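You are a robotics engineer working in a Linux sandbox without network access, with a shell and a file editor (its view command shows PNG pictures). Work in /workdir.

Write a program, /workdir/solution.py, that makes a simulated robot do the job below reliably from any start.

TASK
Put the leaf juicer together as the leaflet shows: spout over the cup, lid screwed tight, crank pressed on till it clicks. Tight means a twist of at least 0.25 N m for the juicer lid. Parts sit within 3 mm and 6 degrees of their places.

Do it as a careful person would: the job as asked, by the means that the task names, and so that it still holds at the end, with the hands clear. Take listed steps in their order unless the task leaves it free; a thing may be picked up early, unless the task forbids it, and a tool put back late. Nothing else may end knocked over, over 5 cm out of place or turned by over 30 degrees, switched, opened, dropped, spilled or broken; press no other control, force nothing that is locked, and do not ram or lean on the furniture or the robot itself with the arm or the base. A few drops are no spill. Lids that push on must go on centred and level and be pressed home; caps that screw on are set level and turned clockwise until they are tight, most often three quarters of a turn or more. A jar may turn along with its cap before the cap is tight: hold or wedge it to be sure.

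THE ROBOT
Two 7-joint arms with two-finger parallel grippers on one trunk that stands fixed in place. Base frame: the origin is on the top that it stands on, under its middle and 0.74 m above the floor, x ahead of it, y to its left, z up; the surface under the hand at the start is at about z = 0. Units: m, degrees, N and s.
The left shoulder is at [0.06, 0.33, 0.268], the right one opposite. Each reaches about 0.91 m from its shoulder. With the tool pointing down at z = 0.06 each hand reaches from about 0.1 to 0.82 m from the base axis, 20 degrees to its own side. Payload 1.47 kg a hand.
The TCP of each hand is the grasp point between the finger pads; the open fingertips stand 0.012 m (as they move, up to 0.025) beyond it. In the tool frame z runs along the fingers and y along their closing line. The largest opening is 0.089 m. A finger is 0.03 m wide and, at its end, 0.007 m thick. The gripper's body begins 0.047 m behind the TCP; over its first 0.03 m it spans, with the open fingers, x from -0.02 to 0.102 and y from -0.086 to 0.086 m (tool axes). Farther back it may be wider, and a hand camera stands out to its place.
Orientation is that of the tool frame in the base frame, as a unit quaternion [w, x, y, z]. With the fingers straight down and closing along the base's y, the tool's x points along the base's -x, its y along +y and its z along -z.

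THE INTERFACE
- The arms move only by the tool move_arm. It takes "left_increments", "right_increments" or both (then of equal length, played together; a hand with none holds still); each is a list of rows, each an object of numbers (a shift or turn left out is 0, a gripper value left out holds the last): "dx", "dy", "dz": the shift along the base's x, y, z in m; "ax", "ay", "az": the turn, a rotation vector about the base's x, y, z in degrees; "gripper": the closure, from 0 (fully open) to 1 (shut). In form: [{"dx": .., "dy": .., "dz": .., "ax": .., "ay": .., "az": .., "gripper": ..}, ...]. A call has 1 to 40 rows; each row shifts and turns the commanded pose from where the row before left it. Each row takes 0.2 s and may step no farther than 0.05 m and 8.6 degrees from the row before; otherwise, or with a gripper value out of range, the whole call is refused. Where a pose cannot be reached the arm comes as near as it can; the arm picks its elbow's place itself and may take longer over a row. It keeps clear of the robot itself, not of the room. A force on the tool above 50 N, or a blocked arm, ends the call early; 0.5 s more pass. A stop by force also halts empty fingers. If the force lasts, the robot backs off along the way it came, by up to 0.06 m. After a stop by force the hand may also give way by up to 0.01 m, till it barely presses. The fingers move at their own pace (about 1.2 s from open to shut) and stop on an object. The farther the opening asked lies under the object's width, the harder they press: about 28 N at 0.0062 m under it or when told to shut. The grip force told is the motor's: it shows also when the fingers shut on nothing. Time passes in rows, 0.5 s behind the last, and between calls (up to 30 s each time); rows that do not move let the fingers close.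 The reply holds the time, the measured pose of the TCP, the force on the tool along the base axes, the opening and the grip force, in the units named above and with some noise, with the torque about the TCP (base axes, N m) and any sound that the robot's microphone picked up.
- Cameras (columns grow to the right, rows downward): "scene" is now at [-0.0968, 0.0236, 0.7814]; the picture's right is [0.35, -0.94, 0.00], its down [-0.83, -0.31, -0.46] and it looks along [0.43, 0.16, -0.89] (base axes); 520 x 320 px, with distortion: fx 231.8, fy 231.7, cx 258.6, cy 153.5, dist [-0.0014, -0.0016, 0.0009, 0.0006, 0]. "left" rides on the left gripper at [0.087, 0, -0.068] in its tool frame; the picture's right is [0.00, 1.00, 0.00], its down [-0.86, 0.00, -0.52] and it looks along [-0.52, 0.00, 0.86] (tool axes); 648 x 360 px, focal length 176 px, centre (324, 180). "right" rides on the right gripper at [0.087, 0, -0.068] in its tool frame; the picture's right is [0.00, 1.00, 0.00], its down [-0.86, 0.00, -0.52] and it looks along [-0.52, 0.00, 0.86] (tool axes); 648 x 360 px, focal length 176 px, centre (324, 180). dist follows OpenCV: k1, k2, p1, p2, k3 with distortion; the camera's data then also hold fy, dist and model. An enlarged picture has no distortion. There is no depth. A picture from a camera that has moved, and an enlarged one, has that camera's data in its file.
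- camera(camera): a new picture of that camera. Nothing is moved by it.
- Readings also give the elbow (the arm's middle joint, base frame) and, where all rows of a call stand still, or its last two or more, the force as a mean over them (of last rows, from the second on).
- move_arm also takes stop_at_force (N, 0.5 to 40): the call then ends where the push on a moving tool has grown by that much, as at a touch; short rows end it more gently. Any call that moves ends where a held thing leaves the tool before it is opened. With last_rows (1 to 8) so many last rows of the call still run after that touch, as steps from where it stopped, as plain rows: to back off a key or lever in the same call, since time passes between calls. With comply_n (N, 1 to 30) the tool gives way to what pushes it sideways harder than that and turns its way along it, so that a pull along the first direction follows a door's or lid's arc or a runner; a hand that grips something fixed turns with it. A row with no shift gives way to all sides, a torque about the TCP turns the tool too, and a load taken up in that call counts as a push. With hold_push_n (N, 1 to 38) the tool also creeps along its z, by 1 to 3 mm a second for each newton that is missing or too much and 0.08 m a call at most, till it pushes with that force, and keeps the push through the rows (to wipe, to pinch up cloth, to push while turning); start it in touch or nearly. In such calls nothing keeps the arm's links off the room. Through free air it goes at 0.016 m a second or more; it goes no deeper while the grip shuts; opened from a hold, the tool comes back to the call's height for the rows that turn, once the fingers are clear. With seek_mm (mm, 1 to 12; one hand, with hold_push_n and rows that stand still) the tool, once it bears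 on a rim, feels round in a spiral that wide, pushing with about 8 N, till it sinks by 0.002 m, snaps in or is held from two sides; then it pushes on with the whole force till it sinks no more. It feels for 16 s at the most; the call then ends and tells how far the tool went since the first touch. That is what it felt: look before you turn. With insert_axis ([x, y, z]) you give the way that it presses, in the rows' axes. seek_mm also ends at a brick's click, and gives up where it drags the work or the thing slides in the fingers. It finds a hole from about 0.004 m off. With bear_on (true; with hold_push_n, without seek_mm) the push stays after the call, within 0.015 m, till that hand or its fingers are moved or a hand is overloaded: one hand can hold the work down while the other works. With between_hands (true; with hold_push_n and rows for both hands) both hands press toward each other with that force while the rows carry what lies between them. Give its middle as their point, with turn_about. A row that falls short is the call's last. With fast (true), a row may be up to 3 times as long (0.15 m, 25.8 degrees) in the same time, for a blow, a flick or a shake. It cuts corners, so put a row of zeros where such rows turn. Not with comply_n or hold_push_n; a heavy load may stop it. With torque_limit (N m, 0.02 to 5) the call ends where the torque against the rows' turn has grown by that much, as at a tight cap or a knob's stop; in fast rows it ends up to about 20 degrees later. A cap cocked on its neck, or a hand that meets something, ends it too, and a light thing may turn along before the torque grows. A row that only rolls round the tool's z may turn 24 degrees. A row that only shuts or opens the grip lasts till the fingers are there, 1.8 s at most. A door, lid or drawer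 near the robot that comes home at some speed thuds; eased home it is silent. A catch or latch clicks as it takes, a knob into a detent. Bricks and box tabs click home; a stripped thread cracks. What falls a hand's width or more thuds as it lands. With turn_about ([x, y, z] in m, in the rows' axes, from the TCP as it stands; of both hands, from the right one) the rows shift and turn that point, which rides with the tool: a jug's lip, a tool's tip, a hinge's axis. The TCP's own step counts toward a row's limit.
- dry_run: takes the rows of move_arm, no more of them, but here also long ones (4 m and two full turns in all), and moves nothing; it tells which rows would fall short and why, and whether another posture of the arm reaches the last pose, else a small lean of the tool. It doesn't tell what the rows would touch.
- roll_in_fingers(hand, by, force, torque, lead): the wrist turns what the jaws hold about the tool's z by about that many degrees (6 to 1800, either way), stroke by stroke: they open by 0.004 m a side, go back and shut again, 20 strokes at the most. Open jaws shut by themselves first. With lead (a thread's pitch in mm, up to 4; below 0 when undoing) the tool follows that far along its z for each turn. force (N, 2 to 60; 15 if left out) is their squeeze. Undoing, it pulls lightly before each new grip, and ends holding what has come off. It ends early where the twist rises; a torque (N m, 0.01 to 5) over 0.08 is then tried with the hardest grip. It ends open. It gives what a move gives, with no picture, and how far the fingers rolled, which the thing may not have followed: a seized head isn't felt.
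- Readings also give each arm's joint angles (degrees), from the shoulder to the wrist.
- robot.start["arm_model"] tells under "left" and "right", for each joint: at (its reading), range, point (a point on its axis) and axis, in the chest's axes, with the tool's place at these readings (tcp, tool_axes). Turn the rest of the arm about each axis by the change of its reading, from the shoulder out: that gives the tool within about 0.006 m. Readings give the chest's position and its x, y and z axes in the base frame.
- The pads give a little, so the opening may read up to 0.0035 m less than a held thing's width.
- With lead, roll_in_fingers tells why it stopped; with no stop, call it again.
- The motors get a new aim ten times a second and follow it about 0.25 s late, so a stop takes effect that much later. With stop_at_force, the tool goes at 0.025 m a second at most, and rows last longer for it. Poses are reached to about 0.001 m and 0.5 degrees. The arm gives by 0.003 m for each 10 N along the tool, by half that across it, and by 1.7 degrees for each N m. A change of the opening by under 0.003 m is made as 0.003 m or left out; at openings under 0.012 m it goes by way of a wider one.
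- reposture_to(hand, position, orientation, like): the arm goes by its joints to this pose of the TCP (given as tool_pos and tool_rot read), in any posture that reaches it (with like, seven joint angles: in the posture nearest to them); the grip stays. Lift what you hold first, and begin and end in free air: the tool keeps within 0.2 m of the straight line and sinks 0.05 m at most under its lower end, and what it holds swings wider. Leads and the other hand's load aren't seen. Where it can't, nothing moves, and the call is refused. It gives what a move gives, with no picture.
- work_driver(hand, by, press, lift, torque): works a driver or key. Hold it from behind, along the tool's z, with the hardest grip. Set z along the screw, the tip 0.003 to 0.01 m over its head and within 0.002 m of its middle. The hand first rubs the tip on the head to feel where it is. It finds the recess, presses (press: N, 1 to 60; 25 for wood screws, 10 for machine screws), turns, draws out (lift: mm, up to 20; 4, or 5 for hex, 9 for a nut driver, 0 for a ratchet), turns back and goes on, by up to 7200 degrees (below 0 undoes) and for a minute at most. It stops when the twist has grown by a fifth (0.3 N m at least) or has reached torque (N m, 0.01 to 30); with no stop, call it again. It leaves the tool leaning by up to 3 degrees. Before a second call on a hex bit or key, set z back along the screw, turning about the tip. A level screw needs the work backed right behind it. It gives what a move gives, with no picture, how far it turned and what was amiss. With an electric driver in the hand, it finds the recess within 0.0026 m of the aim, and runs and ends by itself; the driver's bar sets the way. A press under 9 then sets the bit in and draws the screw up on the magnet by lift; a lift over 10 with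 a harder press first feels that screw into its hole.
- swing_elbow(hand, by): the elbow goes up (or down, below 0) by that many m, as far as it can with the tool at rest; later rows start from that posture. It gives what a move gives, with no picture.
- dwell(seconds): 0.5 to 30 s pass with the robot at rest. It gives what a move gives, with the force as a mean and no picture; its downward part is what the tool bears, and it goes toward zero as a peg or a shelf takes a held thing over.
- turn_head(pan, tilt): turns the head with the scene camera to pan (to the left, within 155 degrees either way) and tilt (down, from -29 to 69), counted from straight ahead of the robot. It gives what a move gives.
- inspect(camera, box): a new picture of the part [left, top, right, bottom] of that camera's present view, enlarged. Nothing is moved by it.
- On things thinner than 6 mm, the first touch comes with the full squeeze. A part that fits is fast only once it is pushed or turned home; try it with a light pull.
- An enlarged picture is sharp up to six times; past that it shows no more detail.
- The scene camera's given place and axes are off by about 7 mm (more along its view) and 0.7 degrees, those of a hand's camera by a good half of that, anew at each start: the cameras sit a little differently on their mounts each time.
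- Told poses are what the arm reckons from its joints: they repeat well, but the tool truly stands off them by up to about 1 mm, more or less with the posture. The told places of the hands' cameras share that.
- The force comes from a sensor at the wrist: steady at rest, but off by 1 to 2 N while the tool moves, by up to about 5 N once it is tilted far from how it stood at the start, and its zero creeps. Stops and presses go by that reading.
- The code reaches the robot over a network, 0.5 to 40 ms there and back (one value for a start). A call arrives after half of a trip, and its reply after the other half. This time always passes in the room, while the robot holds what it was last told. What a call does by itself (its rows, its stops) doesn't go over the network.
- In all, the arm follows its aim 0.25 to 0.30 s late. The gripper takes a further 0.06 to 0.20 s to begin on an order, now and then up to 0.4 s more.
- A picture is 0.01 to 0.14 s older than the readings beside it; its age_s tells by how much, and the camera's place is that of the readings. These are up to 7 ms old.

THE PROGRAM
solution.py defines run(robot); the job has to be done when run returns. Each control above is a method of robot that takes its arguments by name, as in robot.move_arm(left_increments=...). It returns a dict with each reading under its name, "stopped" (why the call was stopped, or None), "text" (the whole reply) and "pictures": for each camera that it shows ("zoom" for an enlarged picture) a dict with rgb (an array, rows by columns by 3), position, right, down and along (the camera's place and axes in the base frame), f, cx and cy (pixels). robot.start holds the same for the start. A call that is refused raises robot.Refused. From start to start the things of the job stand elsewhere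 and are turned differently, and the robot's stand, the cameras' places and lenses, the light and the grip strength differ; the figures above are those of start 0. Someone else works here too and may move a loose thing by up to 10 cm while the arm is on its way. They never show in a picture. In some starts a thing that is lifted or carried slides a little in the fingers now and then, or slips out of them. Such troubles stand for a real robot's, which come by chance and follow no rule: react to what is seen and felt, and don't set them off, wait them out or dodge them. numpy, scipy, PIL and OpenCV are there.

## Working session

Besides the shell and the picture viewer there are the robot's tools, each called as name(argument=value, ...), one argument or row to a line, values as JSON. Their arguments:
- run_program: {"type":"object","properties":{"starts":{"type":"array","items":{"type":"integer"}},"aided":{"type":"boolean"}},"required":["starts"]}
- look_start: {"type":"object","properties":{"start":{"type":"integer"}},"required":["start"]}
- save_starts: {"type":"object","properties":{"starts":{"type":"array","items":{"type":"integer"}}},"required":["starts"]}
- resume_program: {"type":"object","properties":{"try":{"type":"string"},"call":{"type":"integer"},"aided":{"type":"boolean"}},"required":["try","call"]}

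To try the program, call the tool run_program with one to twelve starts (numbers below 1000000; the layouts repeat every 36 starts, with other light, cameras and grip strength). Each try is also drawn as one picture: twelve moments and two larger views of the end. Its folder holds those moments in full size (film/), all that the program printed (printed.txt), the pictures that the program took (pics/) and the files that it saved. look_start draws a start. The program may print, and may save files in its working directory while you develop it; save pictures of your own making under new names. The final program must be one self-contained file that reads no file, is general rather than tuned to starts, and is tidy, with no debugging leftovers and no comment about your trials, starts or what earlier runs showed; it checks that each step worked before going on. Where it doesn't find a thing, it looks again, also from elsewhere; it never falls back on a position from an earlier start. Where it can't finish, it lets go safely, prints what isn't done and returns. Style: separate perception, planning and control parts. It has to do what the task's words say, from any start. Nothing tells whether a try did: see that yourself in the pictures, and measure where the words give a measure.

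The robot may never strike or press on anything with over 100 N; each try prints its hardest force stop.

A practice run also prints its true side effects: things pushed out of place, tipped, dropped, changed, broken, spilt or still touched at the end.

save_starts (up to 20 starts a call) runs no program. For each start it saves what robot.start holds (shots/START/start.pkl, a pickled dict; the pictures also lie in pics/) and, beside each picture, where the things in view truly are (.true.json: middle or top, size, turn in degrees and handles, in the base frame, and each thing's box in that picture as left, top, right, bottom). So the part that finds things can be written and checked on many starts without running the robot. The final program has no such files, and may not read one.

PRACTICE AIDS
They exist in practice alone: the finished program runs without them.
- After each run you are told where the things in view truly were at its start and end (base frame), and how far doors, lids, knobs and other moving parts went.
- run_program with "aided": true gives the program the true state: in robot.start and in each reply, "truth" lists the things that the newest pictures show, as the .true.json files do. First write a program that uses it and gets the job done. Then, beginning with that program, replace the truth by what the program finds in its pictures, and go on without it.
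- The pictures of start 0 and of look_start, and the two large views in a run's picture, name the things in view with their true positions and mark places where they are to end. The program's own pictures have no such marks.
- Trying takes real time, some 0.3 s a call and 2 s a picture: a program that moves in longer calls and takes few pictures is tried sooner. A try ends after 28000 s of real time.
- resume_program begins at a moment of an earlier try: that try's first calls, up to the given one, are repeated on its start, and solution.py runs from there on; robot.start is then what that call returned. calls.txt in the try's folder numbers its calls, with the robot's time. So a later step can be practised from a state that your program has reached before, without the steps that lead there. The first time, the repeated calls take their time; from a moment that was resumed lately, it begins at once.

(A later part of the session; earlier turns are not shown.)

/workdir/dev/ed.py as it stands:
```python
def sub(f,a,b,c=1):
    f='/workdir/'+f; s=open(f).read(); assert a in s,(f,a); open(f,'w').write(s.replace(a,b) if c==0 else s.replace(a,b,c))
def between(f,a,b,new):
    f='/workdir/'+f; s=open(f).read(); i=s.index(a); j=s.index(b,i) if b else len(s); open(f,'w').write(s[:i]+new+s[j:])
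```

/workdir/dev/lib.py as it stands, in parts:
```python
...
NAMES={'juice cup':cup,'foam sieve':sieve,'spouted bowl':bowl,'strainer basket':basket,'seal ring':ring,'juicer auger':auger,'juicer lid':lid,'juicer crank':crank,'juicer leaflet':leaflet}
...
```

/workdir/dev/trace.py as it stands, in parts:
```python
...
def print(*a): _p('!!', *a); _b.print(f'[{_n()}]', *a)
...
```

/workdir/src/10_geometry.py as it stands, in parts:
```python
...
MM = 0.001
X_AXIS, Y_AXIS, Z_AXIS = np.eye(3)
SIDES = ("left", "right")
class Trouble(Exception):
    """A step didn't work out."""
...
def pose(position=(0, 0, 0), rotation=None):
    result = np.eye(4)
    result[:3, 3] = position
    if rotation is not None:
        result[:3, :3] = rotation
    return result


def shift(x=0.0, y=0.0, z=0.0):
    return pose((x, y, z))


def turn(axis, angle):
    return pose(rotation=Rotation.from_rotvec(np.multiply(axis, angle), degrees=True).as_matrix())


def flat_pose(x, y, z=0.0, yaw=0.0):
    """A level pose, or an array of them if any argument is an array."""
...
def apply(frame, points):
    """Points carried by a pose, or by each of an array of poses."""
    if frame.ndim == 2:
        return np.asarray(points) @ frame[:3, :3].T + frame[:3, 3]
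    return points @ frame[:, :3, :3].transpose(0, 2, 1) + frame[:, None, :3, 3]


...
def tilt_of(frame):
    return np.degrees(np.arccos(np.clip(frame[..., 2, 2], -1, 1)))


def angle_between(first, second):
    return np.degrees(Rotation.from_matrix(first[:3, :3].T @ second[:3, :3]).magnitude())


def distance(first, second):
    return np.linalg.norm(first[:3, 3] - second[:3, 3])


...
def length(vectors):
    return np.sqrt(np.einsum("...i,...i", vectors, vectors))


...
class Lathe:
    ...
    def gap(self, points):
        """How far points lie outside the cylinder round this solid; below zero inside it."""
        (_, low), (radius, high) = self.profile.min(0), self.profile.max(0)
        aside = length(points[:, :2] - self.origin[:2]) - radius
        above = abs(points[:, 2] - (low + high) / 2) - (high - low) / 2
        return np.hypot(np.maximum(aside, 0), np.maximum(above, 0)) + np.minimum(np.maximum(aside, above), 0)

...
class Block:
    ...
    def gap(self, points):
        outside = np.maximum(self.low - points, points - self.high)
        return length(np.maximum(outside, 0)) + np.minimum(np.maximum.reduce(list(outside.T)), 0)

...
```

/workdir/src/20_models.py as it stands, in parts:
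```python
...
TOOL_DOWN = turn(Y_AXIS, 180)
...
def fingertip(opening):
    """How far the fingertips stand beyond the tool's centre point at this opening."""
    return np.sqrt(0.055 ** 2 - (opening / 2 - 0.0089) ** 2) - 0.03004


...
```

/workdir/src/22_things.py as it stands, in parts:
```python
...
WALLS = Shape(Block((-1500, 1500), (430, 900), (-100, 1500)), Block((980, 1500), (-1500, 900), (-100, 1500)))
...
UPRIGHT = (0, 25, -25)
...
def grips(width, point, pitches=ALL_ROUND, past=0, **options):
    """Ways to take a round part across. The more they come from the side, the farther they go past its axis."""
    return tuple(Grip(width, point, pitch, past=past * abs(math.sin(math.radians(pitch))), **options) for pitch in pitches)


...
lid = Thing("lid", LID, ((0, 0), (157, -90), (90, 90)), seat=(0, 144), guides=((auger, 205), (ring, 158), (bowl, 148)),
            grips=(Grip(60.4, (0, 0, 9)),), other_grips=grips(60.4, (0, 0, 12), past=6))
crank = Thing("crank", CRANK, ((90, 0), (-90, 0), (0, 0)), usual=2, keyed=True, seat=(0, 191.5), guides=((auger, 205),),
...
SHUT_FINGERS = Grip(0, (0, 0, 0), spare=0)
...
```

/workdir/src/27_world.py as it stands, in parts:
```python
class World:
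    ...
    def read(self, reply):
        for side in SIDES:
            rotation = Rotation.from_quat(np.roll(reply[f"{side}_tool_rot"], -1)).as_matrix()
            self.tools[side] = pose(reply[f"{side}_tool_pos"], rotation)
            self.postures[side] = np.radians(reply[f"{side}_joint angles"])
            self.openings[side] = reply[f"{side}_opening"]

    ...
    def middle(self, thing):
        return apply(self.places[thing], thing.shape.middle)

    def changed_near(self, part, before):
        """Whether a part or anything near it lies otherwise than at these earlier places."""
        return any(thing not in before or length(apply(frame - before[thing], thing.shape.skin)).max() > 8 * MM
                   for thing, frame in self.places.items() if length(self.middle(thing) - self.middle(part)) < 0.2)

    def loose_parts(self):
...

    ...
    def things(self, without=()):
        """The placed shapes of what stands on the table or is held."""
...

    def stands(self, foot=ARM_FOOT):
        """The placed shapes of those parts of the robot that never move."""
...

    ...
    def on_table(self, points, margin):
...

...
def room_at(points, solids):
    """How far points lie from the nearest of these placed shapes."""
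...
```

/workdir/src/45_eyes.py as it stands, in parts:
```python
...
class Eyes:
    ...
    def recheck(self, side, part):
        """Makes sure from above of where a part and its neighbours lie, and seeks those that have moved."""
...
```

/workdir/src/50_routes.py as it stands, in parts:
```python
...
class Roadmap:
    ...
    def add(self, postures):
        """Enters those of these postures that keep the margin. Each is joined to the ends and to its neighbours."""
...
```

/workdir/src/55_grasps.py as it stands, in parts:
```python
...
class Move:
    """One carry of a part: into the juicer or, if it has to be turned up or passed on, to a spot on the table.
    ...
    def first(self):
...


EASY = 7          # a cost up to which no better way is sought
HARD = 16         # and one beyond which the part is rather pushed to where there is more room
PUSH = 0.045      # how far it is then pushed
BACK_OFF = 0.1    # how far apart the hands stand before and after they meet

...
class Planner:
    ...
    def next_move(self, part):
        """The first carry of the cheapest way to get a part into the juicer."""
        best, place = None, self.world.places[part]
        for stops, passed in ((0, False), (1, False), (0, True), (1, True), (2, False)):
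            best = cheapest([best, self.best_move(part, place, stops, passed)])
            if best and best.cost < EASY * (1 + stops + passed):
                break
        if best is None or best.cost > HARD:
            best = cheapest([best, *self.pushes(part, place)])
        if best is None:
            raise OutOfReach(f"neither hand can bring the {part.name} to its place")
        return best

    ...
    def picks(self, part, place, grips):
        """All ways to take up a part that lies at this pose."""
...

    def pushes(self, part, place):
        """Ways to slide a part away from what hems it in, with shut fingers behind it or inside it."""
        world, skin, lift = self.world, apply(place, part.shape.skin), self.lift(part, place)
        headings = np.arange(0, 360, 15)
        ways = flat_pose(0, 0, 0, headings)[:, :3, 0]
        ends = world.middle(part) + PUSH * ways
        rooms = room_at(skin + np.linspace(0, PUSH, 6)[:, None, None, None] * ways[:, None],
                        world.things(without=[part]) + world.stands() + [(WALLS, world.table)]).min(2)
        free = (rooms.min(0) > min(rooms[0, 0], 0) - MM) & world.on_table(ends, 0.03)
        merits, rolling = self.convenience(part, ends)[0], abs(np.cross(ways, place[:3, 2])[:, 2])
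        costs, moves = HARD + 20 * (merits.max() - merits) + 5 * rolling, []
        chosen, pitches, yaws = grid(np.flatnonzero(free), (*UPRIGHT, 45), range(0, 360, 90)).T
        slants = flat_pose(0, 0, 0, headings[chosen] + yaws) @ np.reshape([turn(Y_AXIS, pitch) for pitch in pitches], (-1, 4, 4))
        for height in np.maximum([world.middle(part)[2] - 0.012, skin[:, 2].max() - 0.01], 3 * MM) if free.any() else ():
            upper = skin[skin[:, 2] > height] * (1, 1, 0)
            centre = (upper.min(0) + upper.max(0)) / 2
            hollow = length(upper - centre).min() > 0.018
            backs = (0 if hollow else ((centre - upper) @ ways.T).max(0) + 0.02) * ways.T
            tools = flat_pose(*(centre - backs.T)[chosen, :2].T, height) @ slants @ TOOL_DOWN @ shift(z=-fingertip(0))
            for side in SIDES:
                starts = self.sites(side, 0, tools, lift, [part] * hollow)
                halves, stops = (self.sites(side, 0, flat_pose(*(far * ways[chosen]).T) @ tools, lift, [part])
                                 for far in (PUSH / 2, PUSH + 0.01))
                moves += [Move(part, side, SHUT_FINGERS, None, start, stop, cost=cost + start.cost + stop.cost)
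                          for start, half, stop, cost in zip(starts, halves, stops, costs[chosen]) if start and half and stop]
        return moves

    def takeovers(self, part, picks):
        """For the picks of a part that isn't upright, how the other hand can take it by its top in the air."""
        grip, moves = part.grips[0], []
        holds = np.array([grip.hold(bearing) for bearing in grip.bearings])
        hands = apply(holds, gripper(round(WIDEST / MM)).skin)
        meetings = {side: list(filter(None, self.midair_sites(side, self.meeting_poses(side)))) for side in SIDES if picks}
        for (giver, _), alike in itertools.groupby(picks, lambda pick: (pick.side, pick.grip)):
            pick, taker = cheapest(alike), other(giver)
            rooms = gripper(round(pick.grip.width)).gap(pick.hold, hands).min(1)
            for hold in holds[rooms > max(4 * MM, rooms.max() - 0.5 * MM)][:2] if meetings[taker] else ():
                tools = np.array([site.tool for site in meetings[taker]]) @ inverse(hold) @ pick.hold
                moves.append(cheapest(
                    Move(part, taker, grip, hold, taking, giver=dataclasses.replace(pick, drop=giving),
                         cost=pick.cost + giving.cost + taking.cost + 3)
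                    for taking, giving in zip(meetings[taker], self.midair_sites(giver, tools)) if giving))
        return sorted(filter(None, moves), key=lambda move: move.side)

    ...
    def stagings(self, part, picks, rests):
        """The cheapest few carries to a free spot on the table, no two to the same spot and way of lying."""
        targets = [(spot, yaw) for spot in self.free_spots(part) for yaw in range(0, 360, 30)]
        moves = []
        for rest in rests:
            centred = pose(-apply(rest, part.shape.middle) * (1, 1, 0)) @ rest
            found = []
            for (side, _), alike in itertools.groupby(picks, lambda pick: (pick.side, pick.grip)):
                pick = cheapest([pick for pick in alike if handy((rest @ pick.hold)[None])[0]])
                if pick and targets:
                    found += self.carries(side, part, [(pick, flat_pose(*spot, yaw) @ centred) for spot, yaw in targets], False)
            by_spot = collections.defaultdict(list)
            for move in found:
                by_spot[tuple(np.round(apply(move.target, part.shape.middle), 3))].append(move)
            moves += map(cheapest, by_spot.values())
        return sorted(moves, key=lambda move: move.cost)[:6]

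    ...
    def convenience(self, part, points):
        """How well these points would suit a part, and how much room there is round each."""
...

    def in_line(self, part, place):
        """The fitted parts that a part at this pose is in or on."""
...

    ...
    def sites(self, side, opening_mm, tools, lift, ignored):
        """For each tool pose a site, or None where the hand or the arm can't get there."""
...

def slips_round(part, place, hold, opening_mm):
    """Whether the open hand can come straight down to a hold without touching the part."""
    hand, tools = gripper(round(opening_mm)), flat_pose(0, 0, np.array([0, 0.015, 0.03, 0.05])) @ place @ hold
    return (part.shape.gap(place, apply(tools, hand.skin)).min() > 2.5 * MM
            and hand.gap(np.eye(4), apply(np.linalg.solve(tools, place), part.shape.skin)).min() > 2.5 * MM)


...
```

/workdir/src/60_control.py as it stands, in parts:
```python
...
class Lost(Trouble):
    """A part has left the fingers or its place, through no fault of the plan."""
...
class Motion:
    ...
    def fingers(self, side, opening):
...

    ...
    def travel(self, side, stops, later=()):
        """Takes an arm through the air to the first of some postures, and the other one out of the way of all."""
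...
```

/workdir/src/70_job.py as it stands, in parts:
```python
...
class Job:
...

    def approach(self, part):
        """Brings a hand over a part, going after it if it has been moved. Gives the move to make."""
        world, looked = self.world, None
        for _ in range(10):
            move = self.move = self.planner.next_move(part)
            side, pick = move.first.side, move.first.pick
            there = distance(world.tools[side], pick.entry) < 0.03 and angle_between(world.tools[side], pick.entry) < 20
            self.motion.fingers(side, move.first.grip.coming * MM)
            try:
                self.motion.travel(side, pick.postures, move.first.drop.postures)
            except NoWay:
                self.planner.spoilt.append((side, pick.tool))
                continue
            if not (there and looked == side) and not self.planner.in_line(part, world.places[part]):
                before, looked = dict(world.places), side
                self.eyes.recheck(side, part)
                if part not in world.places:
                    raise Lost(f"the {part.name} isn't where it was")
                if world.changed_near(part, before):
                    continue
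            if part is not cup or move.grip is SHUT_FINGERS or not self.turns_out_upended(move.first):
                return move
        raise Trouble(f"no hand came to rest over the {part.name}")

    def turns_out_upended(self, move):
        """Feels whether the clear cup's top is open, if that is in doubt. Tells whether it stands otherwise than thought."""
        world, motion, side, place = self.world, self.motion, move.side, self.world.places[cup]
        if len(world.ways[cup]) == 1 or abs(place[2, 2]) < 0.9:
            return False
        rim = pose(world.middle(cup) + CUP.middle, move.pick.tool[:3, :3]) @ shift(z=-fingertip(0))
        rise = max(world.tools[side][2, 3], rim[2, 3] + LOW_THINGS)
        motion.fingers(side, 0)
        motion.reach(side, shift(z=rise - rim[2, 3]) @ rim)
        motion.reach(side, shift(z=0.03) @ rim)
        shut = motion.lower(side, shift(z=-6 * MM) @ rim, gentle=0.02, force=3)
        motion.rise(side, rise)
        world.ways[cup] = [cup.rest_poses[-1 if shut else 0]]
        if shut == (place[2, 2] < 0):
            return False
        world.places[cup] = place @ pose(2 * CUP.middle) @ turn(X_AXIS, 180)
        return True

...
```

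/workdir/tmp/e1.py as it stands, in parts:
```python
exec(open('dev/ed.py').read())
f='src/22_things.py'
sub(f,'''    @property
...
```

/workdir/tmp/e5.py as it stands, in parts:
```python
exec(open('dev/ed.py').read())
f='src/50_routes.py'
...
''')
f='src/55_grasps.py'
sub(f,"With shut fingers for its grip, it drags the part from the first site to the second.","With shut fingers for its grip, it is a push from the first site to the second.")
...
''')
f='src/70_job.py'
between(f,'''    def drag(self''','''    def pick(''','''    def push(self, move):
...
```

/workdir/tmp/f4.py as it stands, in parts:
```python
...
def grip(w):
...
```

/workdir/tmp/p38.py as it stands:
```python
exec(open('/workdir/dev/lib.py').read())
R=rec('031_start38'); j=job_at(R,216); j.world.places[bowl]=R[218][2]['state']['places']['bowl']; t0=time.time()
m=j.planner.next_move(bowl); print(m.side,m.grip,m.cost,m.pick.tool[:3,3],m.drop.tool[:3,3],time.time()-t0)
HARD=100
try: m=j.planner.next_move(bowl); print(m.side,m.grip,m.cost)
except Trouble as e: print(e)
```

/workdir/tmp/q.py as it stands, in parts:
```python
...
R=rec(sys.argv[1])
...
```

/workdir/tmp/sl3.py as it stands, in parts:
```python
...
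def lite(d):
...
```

```bash
cd /workdir; cat > tmp/e6.py <<'E'
exec(open('dev/ed.py').read())
f='src/55_grasps.py'
between(f,'''    def pushes(''','''    def takeovers(''','''    def pushes(self, part, place):
        """Ways to slide a part away from what hems it in, with shut fingers behind it or inside it."""
        world, skin, lift = self.world, apply(place, part.shape.skin), self.lift(part, place)
        ways = flat_pose(0, 0, 0, np.arange(0, 360, 20))[:, :3, 0]
        ends = world.middle(part) + PUSH * ways
        rooms = room_at(skin + np.linspace(0, PUSH, 6)[:, None, None, None] * ways[:, None],
                        world.things(without=[part]) + world.stands() + [(WALLS, world.table)]).min(2)
        free = (rooms.min(0) > min(rooms[0, 0], 0) - MM) & world.on_table(ends, 0.03)
        merits, rolling = self.convenience(part, ends)[0], abs(np.cross(ways, place[:3, 2])[:, 2])
        costs, moves = HARD + 20 * (merits.max() - merits) + 5 * rolling, []
        for height in np.maximum([world.middle(part)[2] - 0.012, skin[:, 2].max() - 0.01], 3 * MM):
            upper = skin[skin[:, 2] > height] * (1, 1, 0)
            centre = (upper.min(0) + upper.max(0)) / 2
            hollow = length(upper - centre).min() > 0.018
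            for side, (way, cost) in itertools.product(SIDES, zip(ways[free], costs[free])):
                back = 0 if hollow else ((centre - upper) @ way).max() + 0.02
                tools = pose(centre - back * way + height * Z_AXIS) @ fingertip_poses(way)
                starts = self.sites(side, 0, tools, lift, [part] if hollow else [])
                if any(starts):
                    halves, stops = (self.sites(side, 0, pose(far * way) @ tools, lift, [part]) for far in (PUSH / 2, PUSH + 0.01))
                    moves += [Move(part, side, SHUT_FINGERS, None, start, stop, cost=cost + start.cost + stop.cost)
                              for start, half, stop in zip(starts, halves, stops) if start and half and stop]
        return moves

''')
sub(f,'''def slips_round(''','''def fingertip_poses(way):
    """Poses of a tool that has its shut fingertips at the origin, square to a level direction."""
    headings = flat_pose(0, 0, 0, np.degrees(np.arctan2(way[1], way[0])) + np.arange(0, 360, 90))
    return np.vstack([headings @ turn(Y_AXIS, pitch) @ TOOL_DOWN @ shift(z=-fingertip(0)) for pitch in (*UPRIGHT, 45)])


def slips_round(''')
E
python3 tmp/e6.py; timeout 550 python3 tmp/dropplan.py "[1,63,125,269,278]"; python3 tmp/p38.py
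```

```text
1 16 lid tilt 0 [0.1  0.22] [(5, 'base'), (29, 'cup')] FAIL 3.7s
63 8 sieve tilt 90 [-0.    0.28] [(4, 'lfoot'), (170, 'base')] FAIL 0.5s
125 16 lid tilt 0 [0.09 0.23] [(13, 'base'), (13, 'lfoot')] FAIL 2.3s
269 33 bowl tilt 90 [0.82 0.16] [(25, 'leaflet'), (92, 'wall')] DRAG left [ 0.03 -0.05] 25.4 1.6s
278 25 basket tilt 0 [0.15 0.31] [(3, 'lfoot'), (87, 'base')] FAIL 2.1s
left Grip(width=0, point=(0, 0, 0), pitch=0, roll=0, past=0, aside=0, corner=0, spare=0, bearings=(0, 15, 30, 45, 60, 75, 90, 105, 120, 135, 150, 165, 180, 195, 210, 225, 240, 255, 270, 285, 300, 315, 330, 345)) 28.696665094425658 [ 0.08 -0.22  0.06] [ 0.13 -0.24  0.06] 1.587622880935669
left Grip(width=0, point=(0, 0, 0), pitch=0, roll=0, past=0, aside=0, corner=0, spare=0, bearings=(0, 15, 30, 45, 60, 75, 90, 105, 120, 135, 150, 165, 180, 195, 210, 225, 240, 255, 270, 285, 300, 315, 330, 345)) 112.69666509442565
```

```bash
cd /workdir; cat > tmp/e7.py <<'E'
exec(open('dev/ed.py').read())
f='src/55_grasps.py'
sub(f,"*self.pushes(part, place)","*self.clearings(part, place), *self.pushes(part, place)")
sub(f,'''        """The first carry of the cheapest way to get a part into the juicer."""''','''        """The first move of the cheapest way to get a part into the juicer."""''')
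sub(f,"HARD = 16         # and one beyond which the part is rather pushed to where there is more room\nPUSH = 0.045      # how far it is then pushed\n","HARD = 16         # and one beyond which it is better to make room round the part first\nPUSH = 0.045      # how far a part is pushed to that end\n")
sub(f,'''    def pushes(''','''    def clearings(self, part, place):
        """Carries that take a part's loose neighbours out of the way."""
        places, moves = self.world.places, []
        for thing in self.world.loose_parts():
            if thing in places and thing is not part and thing.shape.gap(places[thing], apply(place, part.shape.skin)).min() < 0.025:
                moves += self.stagings(thing, self.picks(thing, places[thing], thing.grips + thing.other_grips), thing.rest_poses)
        return [dataclasses.replace(move, cost=move.cost + HARD) for move in moves]

    def pushes(''')
sub(f,"        return sorted(moves, key=lambda move: move.cost)[:6]","        return sorted(moves, key=lambda move: move.cost)[:6]")
sub(f,"            moves += map(cheapest, by_spot.values())","            moves += [dataclasses.replace(move, cost=move.cost + (tilt_of(rest) > 1)) for move in map(cheapest, by_spot.values())]")
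f='src/22_things.py'
sub(f,"other_grips=grips(60.4, (0, 0, 12), past=6))","other_grips=grips(60.4, (0, 0, 12), past=6) + grips(18.4, (-19.2, 0, 30), UPRIGHT[:1]))")
f='src/70_job.py'
between(f,'''    def approach(self, part):''','''    def turns_out_upended''','''    def approach(self, wanted):
        """Brings a hand over a part or over what is in its way, going after it if it has been moved. Gives the move."""
        world, looked = self.world, None
        for _ in range(10):
            move = self.move = self.planner.next_move(wanted)
            part, side, pick = move.part, move.first.side, move.first.pick
            there = distance(world.tools[side], pick.entry) < 0.03 and angle_between(world.tools[side], pick.entry) < 20
            self.motion.fingers(side, move.first.grip.coming * MM)
            try:
                self.motion.travel(side, pick.postures, move.first.drop.postures)
            except NoWay:
                self.planner.spoilt.append((side, pick.tool))
                continue
            if not (there and looked == side) and not self.planner.in_line(part, world.places[part]):
                before, looked = dict(world.places), side
                self.eyes.recheck(side, part)
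                for thing in {part, wanted} - set(world.places):
                    raise Lost(f"the {thing.name} isn't where it was")
                if world.changed_near(part, before):
                    continue
            if part is not cup or move.grip is SHUT_FINGERS or not self.turns_out_upended(move.first):
                return move
        raise Trouble(f"no hand came to rest over the {wanted.name}")

''')
sub(f,'''                for thing in {part, wanted} - set(world.places):
                    raise Lost(f"the {thing.name} isn't where it was")
''','''                if part not in world.places or wanted not in world.places:
                    raise Lost(f"the {(wanted if part in world.places else part).name} isn't where it was")
''')
E
python3 tmp/e7.py; timeout 550 python3 tmp/dropplan.py "[1,63,125,269,278]"; python3 tmp/p38.py | cut -c1-100
```

```text
1 16 lid tilt 0 [0.1  0.22] [(5, 'base'), (29, 'cup')] right p0 r0 stage 0 9.3 1.7s
63 8 sieve tilt 90 [-0.    0.28] [(4, 'lfoot'), (170, 'base')] FAIL 0.5s
125 16 lid tilt 0 [0.09 0.23] [(13, 'base'), (13, 'lfoot')] FAIL 2.7s
269 33 bowl tilt 90 [0.82 0.16] [(25, 'leaflet'), (92, 'wall')] DRAG left [ 0.03 -0.05] 25.4 1.7s
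278 25 basket tilt 0 [0.15 0.31] [(3, 'lfoot'), (87, 'base')] FAIL 2.1s
left Grip(width=0, point=(0, 0, 0), pitch=0, roll=0, past=0, aside=0, corner=0, spare=0, bearings=(0
left Grip(width=0, point=(0, 0, 0), pitch=0, roll=0, past=0, aside=0, corner=0, spare=0, bearings=(0
```

```bash
cd /workdir; dev/t 031_start40 40 62 200; echo ...; dev/t 031_start40 84 128 200 | grep -v "  go "; echo; dev/t 031_start45 78 209 200 | grep -v "  go "
```

```text
[41] identify left auger [93. 21.] -> ('auger', '[92.2 21.2  0. ] yaw -0 tilt 0.0') (aug 0 0.81) 
[41] plan cup right pitch 0 0 seat cost 1.3 (0.0 0.1) 0.3s
[43]   go left 1 [ 70.  -7.   0. 103.  -0.  84. 135.] off 3
[44]   go right 1 [  3.  22.   0.  92.   0.  66. 138.] off 1
[47] identify right cup [ 639.7 -299. ] -> ('cup', '[ 641.4 -304.6    0. ] yaw -0 tilt 0.0') (cup 0 0.66) 
[47] probe False [0]
[52]   locate cup agr 0.18 v1.0 d [ 0.3 -0.1  0. ] [-0.1 -0.  -0. ] [ 641.6 -304.8    0. ] yaw -0 tilt 0.1
[52] !! Trouble: the cup isn't under the hand.
[56]   go right 1 [ 10.  -7.   0. 103.   0.  84. 135.] off 1
[59]   tumbled (0.71 [ 594.4 -328.9   -1.4] yaw -32 tilt 1.9) (0.68 [ 592.2 -328.9   51.5] yaw -96 tilt 179.3)
[59] identify right cup [ 591.2 -328.3] -> ('cup', '[ 592.4 -329.1    0. ] yaw -0 tilt 0.0') (cup 0 0.75) (cup 180 0.72) 
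[59] plan cup right pitch 0 0 seat cost 0.7 (0.0 0.1) 0.5s
[61]   go right 1 [  0.  13.   0. 105.   0.  62. 135.] off 1
...
[84] !! DROP cup [ 386.8 -284.6  168.7] yaw 74 tilt 0.5
[84] !! Trouble: the cup slipped out of the fingers.
[88]   tumbled (0.57 [ 711.6 -277.1   58.1] yaw 93 tilt 174.0) (0.56 [ 694.6 -280.4   28. ] yaw 100 tilt 93.3)
[88] identify right cup [ 718.8 -276.3] -> ('cup', '[ 718.5 -276.7    0. ] yaw -0 tilt 0.0') (cup 0 0.65) (cup 180 0.63) (cup 90 0.61) (cup 90 0.60) 
[88] plan cup right pitch 0 0 seat cost 1.6 (0.0 0.1) 0.4s
[93]   tumbled (0.60 [ 718.1 -276.2   49.2] yaw 137 tilt 179.1)
[93] identify right cup [ 718.5 -276.7] -> ('cup', '[ 718.1 -276.2   52. ] yaw 0 tilt 180.0') (cup 180 0.66) (cup 0 0.65) 
[93] plan cup left pitch 0 0 from giver 180 [ 380. -300.  300.] yaw -90 tilt 90.0 seat cost 6.1 (1.2 0.0) 1.4s
[98]   touched 6.6 above target 
[99] probe False [180]
[105]   locate cup agr 0.65 v1.0 d [ 1.2  1.4 -0.5] [ 0.  -0.3  0. ] [ 719.3 -274.8   51.5] yaw 0 tilt 179.7
[111]   load cup agr 0.60 v1.0 d [-0.1 -0.1 -0.4] [ 0.2 -0.5  0. ] [ 719.  -274.9  204.8] yaw -0 tilt 179.5
[115]   load cup agr 0.61 v1.0 d [-0.2 -0.2  0.1] [ 0.  -0.1  0. ] [ 380.3 -352.7  300.2] yaw -179 tilt 90.4
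[124]   load cup agr 0.54 v1.0 d [0.6 0.1 1. ] [ 1.1  0.5 -0. ] [ 379.4 -354.6  299.2] yaw 180 tilt 89.9
[125] !!    [refused] reposture_to it found no way there; nothing moved
[126]    reply move_arm {} ["left joints allow a turn about the tool's z of: [210.0, -140.0]", 'heard: thud', 'stopped in row 6 (left hand): the held thing left the tool; the commanded pose is now the
[126] !! Trouble: the cup slipped out of the fingers.

[78] !! DROP cup [ 640.6 -383.4  199.7] yaw -8 tilt 0.2
[78] !! Trouble: the cup slipped out of the fingers.
[82]   tumbled (0.60 [ 864.2 -496.2   -3.3] yaw -8 tilt 0.5) (0.53 [ 852.7 -497.4   59.6] yaw -157 tilt 147.9)
[82] identify right cup [ 862.2 -497.1] -> ('cup', '[ 862.8 -496.5    0. ] yaw -0 tilt 0.0') (cup 0 0.62) (cup 180 0.60) (cup 90 0.47) 
[82] plan cup right pitch 45 0 stage [379.3 263.4   0. ] yaw 60 tilt 0.0 cost 7.0 (0.8 0.8) 1.5s
[87]   tumbled (0.64 [ 861.9 -496.5   51.7] yaw -85 tilt 173.9) (0.64 [ 861.9 -496.5   51.7] yaw -81 tilt 174.0)
[87] identify right cup [ 862.8 -496.5] -> ('cup', '[ 862.3 -496.6   52. ] yaw -0 tilt 180.0') (cup 180 0.61) (cup 0 0.57) (cup 90 0.46) (cup 90 0.46) 
[87] plan cup left pitch 0 0 from giver -155 [ 380. -300.  300.] yaw -90 tilt 90.0 seat cost 6.8 (1.2 0.0) 0.8s
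[91]   tumbled (0.64 [ 861.7 -496.9   50.4] yaw -2 tilt 176.5) (0.59 [ 861.4 -493.7   -1.2] yaw -28 tilt 3.7)
[91] identify right cup [ 864.6 -497.2] -> ('cup', '[ 861.9 -496.8    0. ] yaw -0 tilt 0.0') (cup 0 0.68) (cup 180 0.68) (cup 90 0.51) (cup 90 0.48) 
[91] plan cup right pitch 45 0 stage [379.3 263.4   0. ] yaw 60 tilt 0.0 cost 6.8 (0.8 0.8) 1.8s
[95]   tumbled (0.64 [ 861.9 -496.1   51.6] yaw -103 tilt 174.0) (0.63 [ 862.  -496.    51.2] yaw -57 tilt 173.8)
[95] identify right cup [ 861.9 -496.8] -> ('cup', '[ 862.3 -496.2   52. ] yaw -0 tilt 180.0') (cup 180 0.60) (cup 0 0.57) (cup 90 0.46) (cup 90 0.45) 
[95] plan cup left pitch 0 0 from giver -155 [ 380. -300.  300.] yaw -90 tilt 90.0 seat cost 6.9 (1.2 0.0) 1.0s
[99]   tumbled (0.63 [ 862.1 -496.5   51.8] yaw -70 tilt 179.3) (0.62 [ 862.  -496.6   50.3] yaw 103 tilt 175.7)
[99] identify right cup [ 864.6 -496.5] -> ('cup', '[ 862.1 -496.6   52. ] yaw 0 tilt 180.0') (cup 180 0.68) (cup 0 0.68) (cup 90 0.50) (cup 90 0.48) 
[99] plan cup left pitch 0 0 from giver -135 [ 250. -300.  300.] yaw -120 tilt 90.0 seat cost 6.9 (1.2 0.0) 1.0s
[103]   tumbled (0.60 [ 862.  -496.4   51.2] yaw -64 tilt 173.6) (0.60 [ 862.  -496.3   51.7] yaw 9 tilt 173.7)
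[103] identify right cup [ 862.1 -496.6] -> ('cup', '[ 862.4 -496.3   52. ] yaw -0 tilt 180.0') (cup 180 0.57) (cup 0 0.54) 
[103] plan cup left pitch 0 0 from giver -155 [ 380. -300.  300.] yaw -90 tilt 90.0 seat cost 6.9 (1.2 0.0) 0.9s
[107]   tumbled (0.58 [ 862.2 -497.3   59.2] yaw 18 tilt 177.1) (0.57 [ 856.8 -499.9    0.6] yaw 9 tilt 7.5)
[107] identify right cup [ 864.8 -495.8] -> ('cup', '[ 862.3 -497.    52. ] yaw 0 tilt 180.0') (cup 180 0.69) (cup 0 0.69) (cup 90 0.50) (cup 90 0.45) 
[107] plan cup left pitch 0 0 from giver -135 [ 250. -300.  300.] yaw -120 tilt 90.0 seat cost 7.0 (1.2 0.0) 0.8s
[111]   tumbled (0.65 [ 862.  -496.7   51.4] yaw -67 tilt 173.7) (0.64 [ 862.  -496.7   51.4] yaw -105 tilt 173.7)
[111] identify right cup [ 862.3 -497. ] -> ('cup', '[ 862.4 -496.6   52. ] yaw -0 tilt 180.0') (cup 180 0.61) (cup 0 0.58) (cup 90 0.47) (cup 90 0.47) 
[111] plan cup left pitch 0 0 from giver -135 [ 250. -300.  300.] yaw -120 tilt 90.0 seat cost 6.8 (1.2 0.0) 1.0s
[116]   touched 17.7 above target 
[117] probe False [180]
[123]   locate cup agr 0.30 v1.0 d [ 0.7  0.4 -0.8] [-2.2  4.4 -0. ] [ 862.7 -496.3   50.6] yaw -67 tilt 178.6
[123] !! Trouble: the cup isn't under the hand.
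[130]   tumbled (0.61 [ 864.5 -495.8   -3.6] yaw 2 tilt 0.4) (0.54 [ 850.7 -497.3   62.9] yaw 35 tilt 147.7)
[130] identify right cup [ 862.2 -494.8] -> ('cup', '[ 862.8 -496.     0. ] yaw -0 tilt 0.0') (cup 0 0.64) (cup 180 0.60) (cup 90 0.48) (cup 90 0.47) 
[130] plan cup right pitch 45 0 stage [379.3 263.4   0. ] yaw 60 tilt 0.0 cost 7.0 (0.8 0.8) 1.6s
[135]   tumbled (0.65 [ 862.4 -496.1   51.7] yaw 12 tilt 173.7) (0.65 [ 862.5 -496.2   51.5] yaw -83 tilt 173.8)
[135] identify right cup [ 862.8 -496. ] -> ('cup', '[ 862.8 -496.1   52. ] yaw 0 tilt 180.0') (cup 180 0.63) (cup 0 0.59) (cup 90 0.47) (cup 90 0.47) 
[135] plan cup left pitch 0 0 from giver -155 [ 380. -300.  300.] yaw -90 tilt 90.0 seat cost 6.9 (1.2 0.0) 0.8s
[139]   tumbled (0.63 [ 862.4 -496.7   51. ] yaw -108 tilt 179.2) (0.60 [ 861.6 -493.5   -1.1] yaw -63 tilt 4.0)
[139] identify right cup [ 865.3 -495.9] -> ('cup', '[ 862.6 -496.7    0. ] yaw -0 tilt 0.0') (cup 0 0.68) (cup 180 0.67) (cup 90 0.50) (cup 90 0.48) 
[139] plan cup right pitch 45 0 stage [379.3 263.4   0. ] yaw 60 tilt 0.0 cost 6.9 (0.8 0.8) 1.6s
[143]   tumbled (0.64 [ 862.1 -496.    51.6] yaw -98 tilt 174.1) (0.62 [ 862.3 -496.4   51.4] yaw -56 tilt 173.7)
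[143] identify right cup [ 862.6 -496.7] -> ('cup', '[ 862.5 -496.1   52. ] yaw 0 tilt 180.0') (cup 180 0.60) (cup 0 0.58) (cup 90 0.46) (cup 90 0.46) 
[143] plan cup left pitch 0 0 from giver -155 [ 380. -300.  300.] yaw -90 tilt 90.0 seat cost 6.8 (1.2 0.0) 0.8s
[147]   tumbled (0.64 [ 862.3 -496.5   50.3] yaw -83 tilt 179.5) (0.60 [ 862.4 -496.4   51.4] yaw -73 tilt 177.0)
[147] identify right cup [ 864.7 -496.7] -> ('cup', '[ 862.4 -496.5   52. ] yaw 0 tilt 180.0') (cup 180 0.68) (cup 0 0.67) (cup 90 0.50) (cup 90 0.44) 
[147] plan cup left pitch 0 0 from giver -135 [ 250. -300.  300.] yaw -120 tilt 90.0 seat cost 6.9 (1.2 0.0) 0.8s
[151]   tumbled (0.61 [ 862.2 -496.6   51.4] yaw -45 tilt 173.7) (0.57 [ 867.6 -494.6   -0.9] yaw -54 tilt 6.4)
[151] identify right cup [ 862.4 -496.5] -> ('cup', '[ 862.6 -496.5   52. ] yaw -0 tilt 180.0') (cup 180 0.58) (cup 0 0.54) 
[151] plan cup left pitch 0 0 from giver -155 [ 380. -300.  300.] yaw -90 tilt 90.0 seat cost 6.9 (1.2 0.0) 0.8s
[155]   tumbled (0.63 [ 862.5 -492.6   -1.6] yaw -38 tilt 4.7) (0.62 [ 862.6 -493.5   -1.8] yaw -25 tilt 3.7)
[155] identify right cup [ 865.  -496.1] -> ('cup', '[ 862.6 -496.7   52. ] yaw -0 tilt 180.0') (cup 180 0.70) (cup 0 0.69) (cup 90 0.48) (cup 90 0.45) 
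[155] plan cup left pitch 0 0 from giver -135 [ 250. -300.  300.] yaw -120 tilt 90.0 seat cost 6.9 (1.2 0.0) 1.0s
[159]   tumbled (0.64 [ 862.3 -496.2   51.9] yaw 33 tilt 173.7) (0.64 [ 862.3 -495.9   51.5] yaw -49 tilt 173.8)
[159] identify right cup [ 862.6 -496.7] -> ('cup', '[ 862.7 -495.9   52. ] yaw -0 tilt 180.0') (cup 180 0.61) (cup 0 0.57) (cup 90 0.47) (cup 90 0.47) 
[159] plan cup left pitch 0 0 from giver -135 [ 250. -300.  300.] yaw -120 tilt 90.0 seat cost 6.8 (1.2 0.0) 0.8s
[164]   touched 17.2 above target 
[165] probe False [180]
[171]   locate cup agr 0.39 v1.0 d [-0.3 -0.8  0.6] [ 1.4 -7.6 -0.3] [ 862.  -497.    52.4] yaw 33 tilt 166.2
[177]   load cup agr 0.24 v1.0 d [ 2.5  0.2 -1.1] [-0.5 -2.6 -2. ] [ 862.  -496.2  199.2] yaw 33 tilt 166.6
[177] !! Trouble: the cup doesn't sit in the fingers as it should.
[184]   load cup agr 0.32 v1.0 d [ 0.1 -0.2  0.2] [ 0.  -4.4 -0.1] [380.6 263.3 200.9] yaw 90 tilt 175.2
[188] plan cup right pitch 0 0 from giver 180 [ 380. -300.  300.] yaw 120 tilt 90.0 seat cost 7.1 (1.2 0.2) 2.4s
[194] identify left cup [379.3 263.4] -> ('cup', '[379.5 263.3  52. ] yaw 90 tilt 180.0') (cup 180 0.67) 
[194] probe False [180]
[199]   locate cup agr 0.69 v1.0 d [ 0.5 -0.5 -0.7] [ 0.6 -0.  -0. ] [380.  262.7  51.3] yaw 90 tilt 179.4
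[205]   load cup agr 0.55 v1.0 d [0.1 0.1 0.3] [-0. -1. -0.] [379.2 262.3 203.2] yaw 90 tilt 179.0
[207]    reply move_arm {} ["left joints allow a turn about the tool's z of: [240.0, -360.0]", 'heard: thud']
[209] !! DROP cup [ 473.4 -178.8  329. ] yaw 42 tilt 105.7
[209] !! Trouble: the cup slipped out of the fingers.
```

```bash
cd /workdir; python3 tmp/q.py 031_start40 116 128 | cut -c1-260; cat > tmp/tilts.py <<'E'
exec(open('/workdir/tmp/sl3.py').read().split('nr=0')[0])
res=collections.defaultdict(collections.Counter)
for d in sorted(glob.glob('runs/029*')+glob.glob('runs/03*')):
    seen=set()
    for c,k,r in lite(d):
        if not isinstance(r,dict) or c!='camera' or r['state']['loads']: continue
        t=r.get('truth')
        for x in (t['things'] if isinstance(t,dict) else t or []):
            if x['name'] in NAMES and 0<x['centre'][2]<0.06: seen.add((NAMES[x['name']].name,x['tilt'],round(x['centre'][2]*1000)))
    for n,t,z in seen: res[n][t,z]+=1
for n in res: print(n,sorted(res[n].items()))
E
python3 tmp/tilts.py
```

```text
116 reposture_to {'hand': 'left', 'position': array([ 0.38, -0.2 ,  0.42]), 'orientation': array([ 0.5,  0.5,  0.5, -0.5]), 'like': array([ 46.79,  -1.12,   0.59, 119.5 , 117.31,  49.67,  51.43])}
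    L [0.38, -0.2, 0.42] [63.0, -1.2, -15.5, 119.4, 117.1, 49.2, 51.3] R [0.38, -0.346, 0.3] [-45.7, 6.8, 2.2, 128.8, 55.5, 118.6, -54.7]
117 reposture_to {'hand': 'left', 'position': array([ 0.38, -0.2 ,  0.3 ]), 'orientation': array([ 0.5,  0.5,  0.5, -0.5]), 'like': array([ 45.71,   9.14,   0.  , 125.73, 125.86,  59.53,  35.06])}
    L [0.38, -0.2, 0.3] [44.4, 9.2, 1.2, 125.8, 125.9, 59.6, 34.8] R [0.38, -0.346, 0.3] [-45.7, 6.8, 2.2, 128.8, 55.5, 118.6, -54.7]
118 move_arm {'left_increments': 2}
    L [0.378, -0.231, 0.3] [46.4, 12.5, 2.9, 121.2, 129.3, 56.1, 33.5] R [0.38, -0.346, 0.3] [-45.7, 6.8, 2.2, 128.8, 55.5, 118.6, -54.7]
119 move_arm {'left_increments': 14, 'stop_at_force': 5}
    L [0.379, -0.3, 0.299] [49.8, 22.0, 5.4, 107.5, 132.2, 49.6, 33.1] R [0.38, -0.346, 0.3] [-45.7, 6.8, 2.2, 128.8, 55.5, 118.6, -54.7]
120 move_arm {'left_increments': 1}
    L [0.381, -0.3, 0.299] [49.7, 22.2, 5.4, 107.5, 132.6, 49.9, 32.8] R [0.38, -0.346, 0.3] [-45.7, 6.8, 2.1, 128.8, 55.4, 118.7, -54.8]
121 move_arm {'right_increments': 1}
    L [0.38, -0.301, 0.299] [49.8, 22.2, 5.5, 107.5, 132.5, 49.9, 32.9] R [0.38, -0.346, 0.3] [-45.7, 6.8, 2.1, 128.8, 55.4, 118.7, -54.8]
122 move_arm {'right_increments': 6}
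    L [0.379, -0.301, 0.299] [49.8, 22.2, 5.5, 107.5, 132.5, 49.9, 32.9] R [0.38, -0.446, 0.3] [-50.8, 19.3, -2.0, 111.2, 49.4, 127.5, -55.3]
123 dwell {'seconds': 0.5}
    L [0.379, -0.301, 0.299] [49.8, 22.2, 5.5, 107.5, 132.5, 49.9, 32.9] R [0.38, -0.446, 0.3] [-50.8, 19.4, -2.0, 111.2, 49.4, 127.5, -55.3]
124 inspect {'camera': 'left', 'box': array([209, 159, 436, 285])}
125 reposture_to {'hand': 'left', 'position': array([ 0.34, -0.28,  0.2 ]), 'orientation': array([-0.  ,  0.92, -0.38, -0.  ]), 'like': array([65.16, 46.39,  0.  , 53.3 , -0.  , 80.31, 20.28])}
   REFUSED it found no way there; nothing moved
126 move_arm {'left_increments': 30}
    L [0.323, -0.337, 0.313] [52.1, 26.4, 4.9, 98.0, 109.3, 55.0, 30.6] R [0.38, -0.446, 0.3] [-50.8, 19.4, -2.0, 111.2, 49.4, 127.5, -55.3]
    ['heard: thud', 'stopped in row 6 (left hand): the held thing left the tool; the commanded pose is now the measured one']
127 move_arm {'left_increments': 1}
    L [0.323, -0.337, 0.313] [52.1, 26.4, 4.9, 98.0, 109.3, 55.0, 30.6] R [0.38, -0.446, 0.3] [-50.8, 19.4, -2.0, 111.2, 49.4, 127.5, -55.3]
cup [((0, 26), 16), ((0, 38), 14), ((90, 26), 3), ((180, 26), 2)]
basket [((0, 31), 16), ((0, 57), 1), ((90, 22), 5)]
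lid [((0, 22), 16), ((90, 30), 3), ((157, 16), 1), ((176, 25), 1)]
auger [((0, 53), 16), ((34, 52), 1), ((90, 18), 5), ((102, 29), 1), ((102, 30), 1)]
sieve [((0, 12), 16), ((180, 12), 1)]
bowl [((0, 35), 16), ((90, 21), 4), ((90, 22), 1), ((90, 24), 1), ((90, 34), 1), ((180, 35), 1)]
seal ring [((0, 5), 16), ((90, 26), 1), ((180, 5), 1)]
crank [((0, 21), 3), ((23, 35), 1), ((90, 11), 16), ((95, 17), 1), ((131, 38), 1), ((131, 39), 1)]
```

```bash
cd /workdir; ls; wc -l src/*.py; cat dev/build.sh; ls runs | tail -50
```

```text
backup
dev
pics
runs
shots
solution.py
src
start0
tmp
   324 src/10_geometry.py
   105 src/20_models.py
   112 src/22_things.py
    78 src/25_arm.py
    88 src/27_world.py
   210 src/30_views.py
    68 src/35_fit.py
   239 src/40_detect.py
   162 src/45_eyes.py
   243 src/50_routes.py
   348 src/55_grasps.py
   142 src/60_control.py
   535 src/70_job.py
  2654 total
#!/bin/sh
# build.sh [final|drop|askew]
cd /workdir
case "$1" in
 final) cat src/*.py > solution.py;;
 "") cat src/*.py dev/trace.py dev/rec.py > solution.py;;
 *) cat src/*.py dev/trace.py dev/rec.py dev/$1.py > solution.py;;
esac
python3 -c "import ast;ast.parse(open('/workdir/solution.py').read())"; wc -l solution.py
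023_start23
023_start24
023_start25
023_start26
023_start28
023_start29
023_start30
024_start0
024_start1
024_start31
024_start32
024_start33
024_start34
024_start35
024_start5
025_start13
026_start0
026_start1
026_start11
026_start13
026_start22
026_start30
026_start5
026_start6
027_start10
027_start13
027_start19
027_start22
028_start36
028_start38
028_start40
028_start43
028_start45
028_start47
029_start12
029_start15
029_start2
029_start20
029_start24
029_start4
029_start7
029_start9
030_start14
030_start3
031_start36
031_start38
031_start40
031_start43
031_start45
031_start47
```

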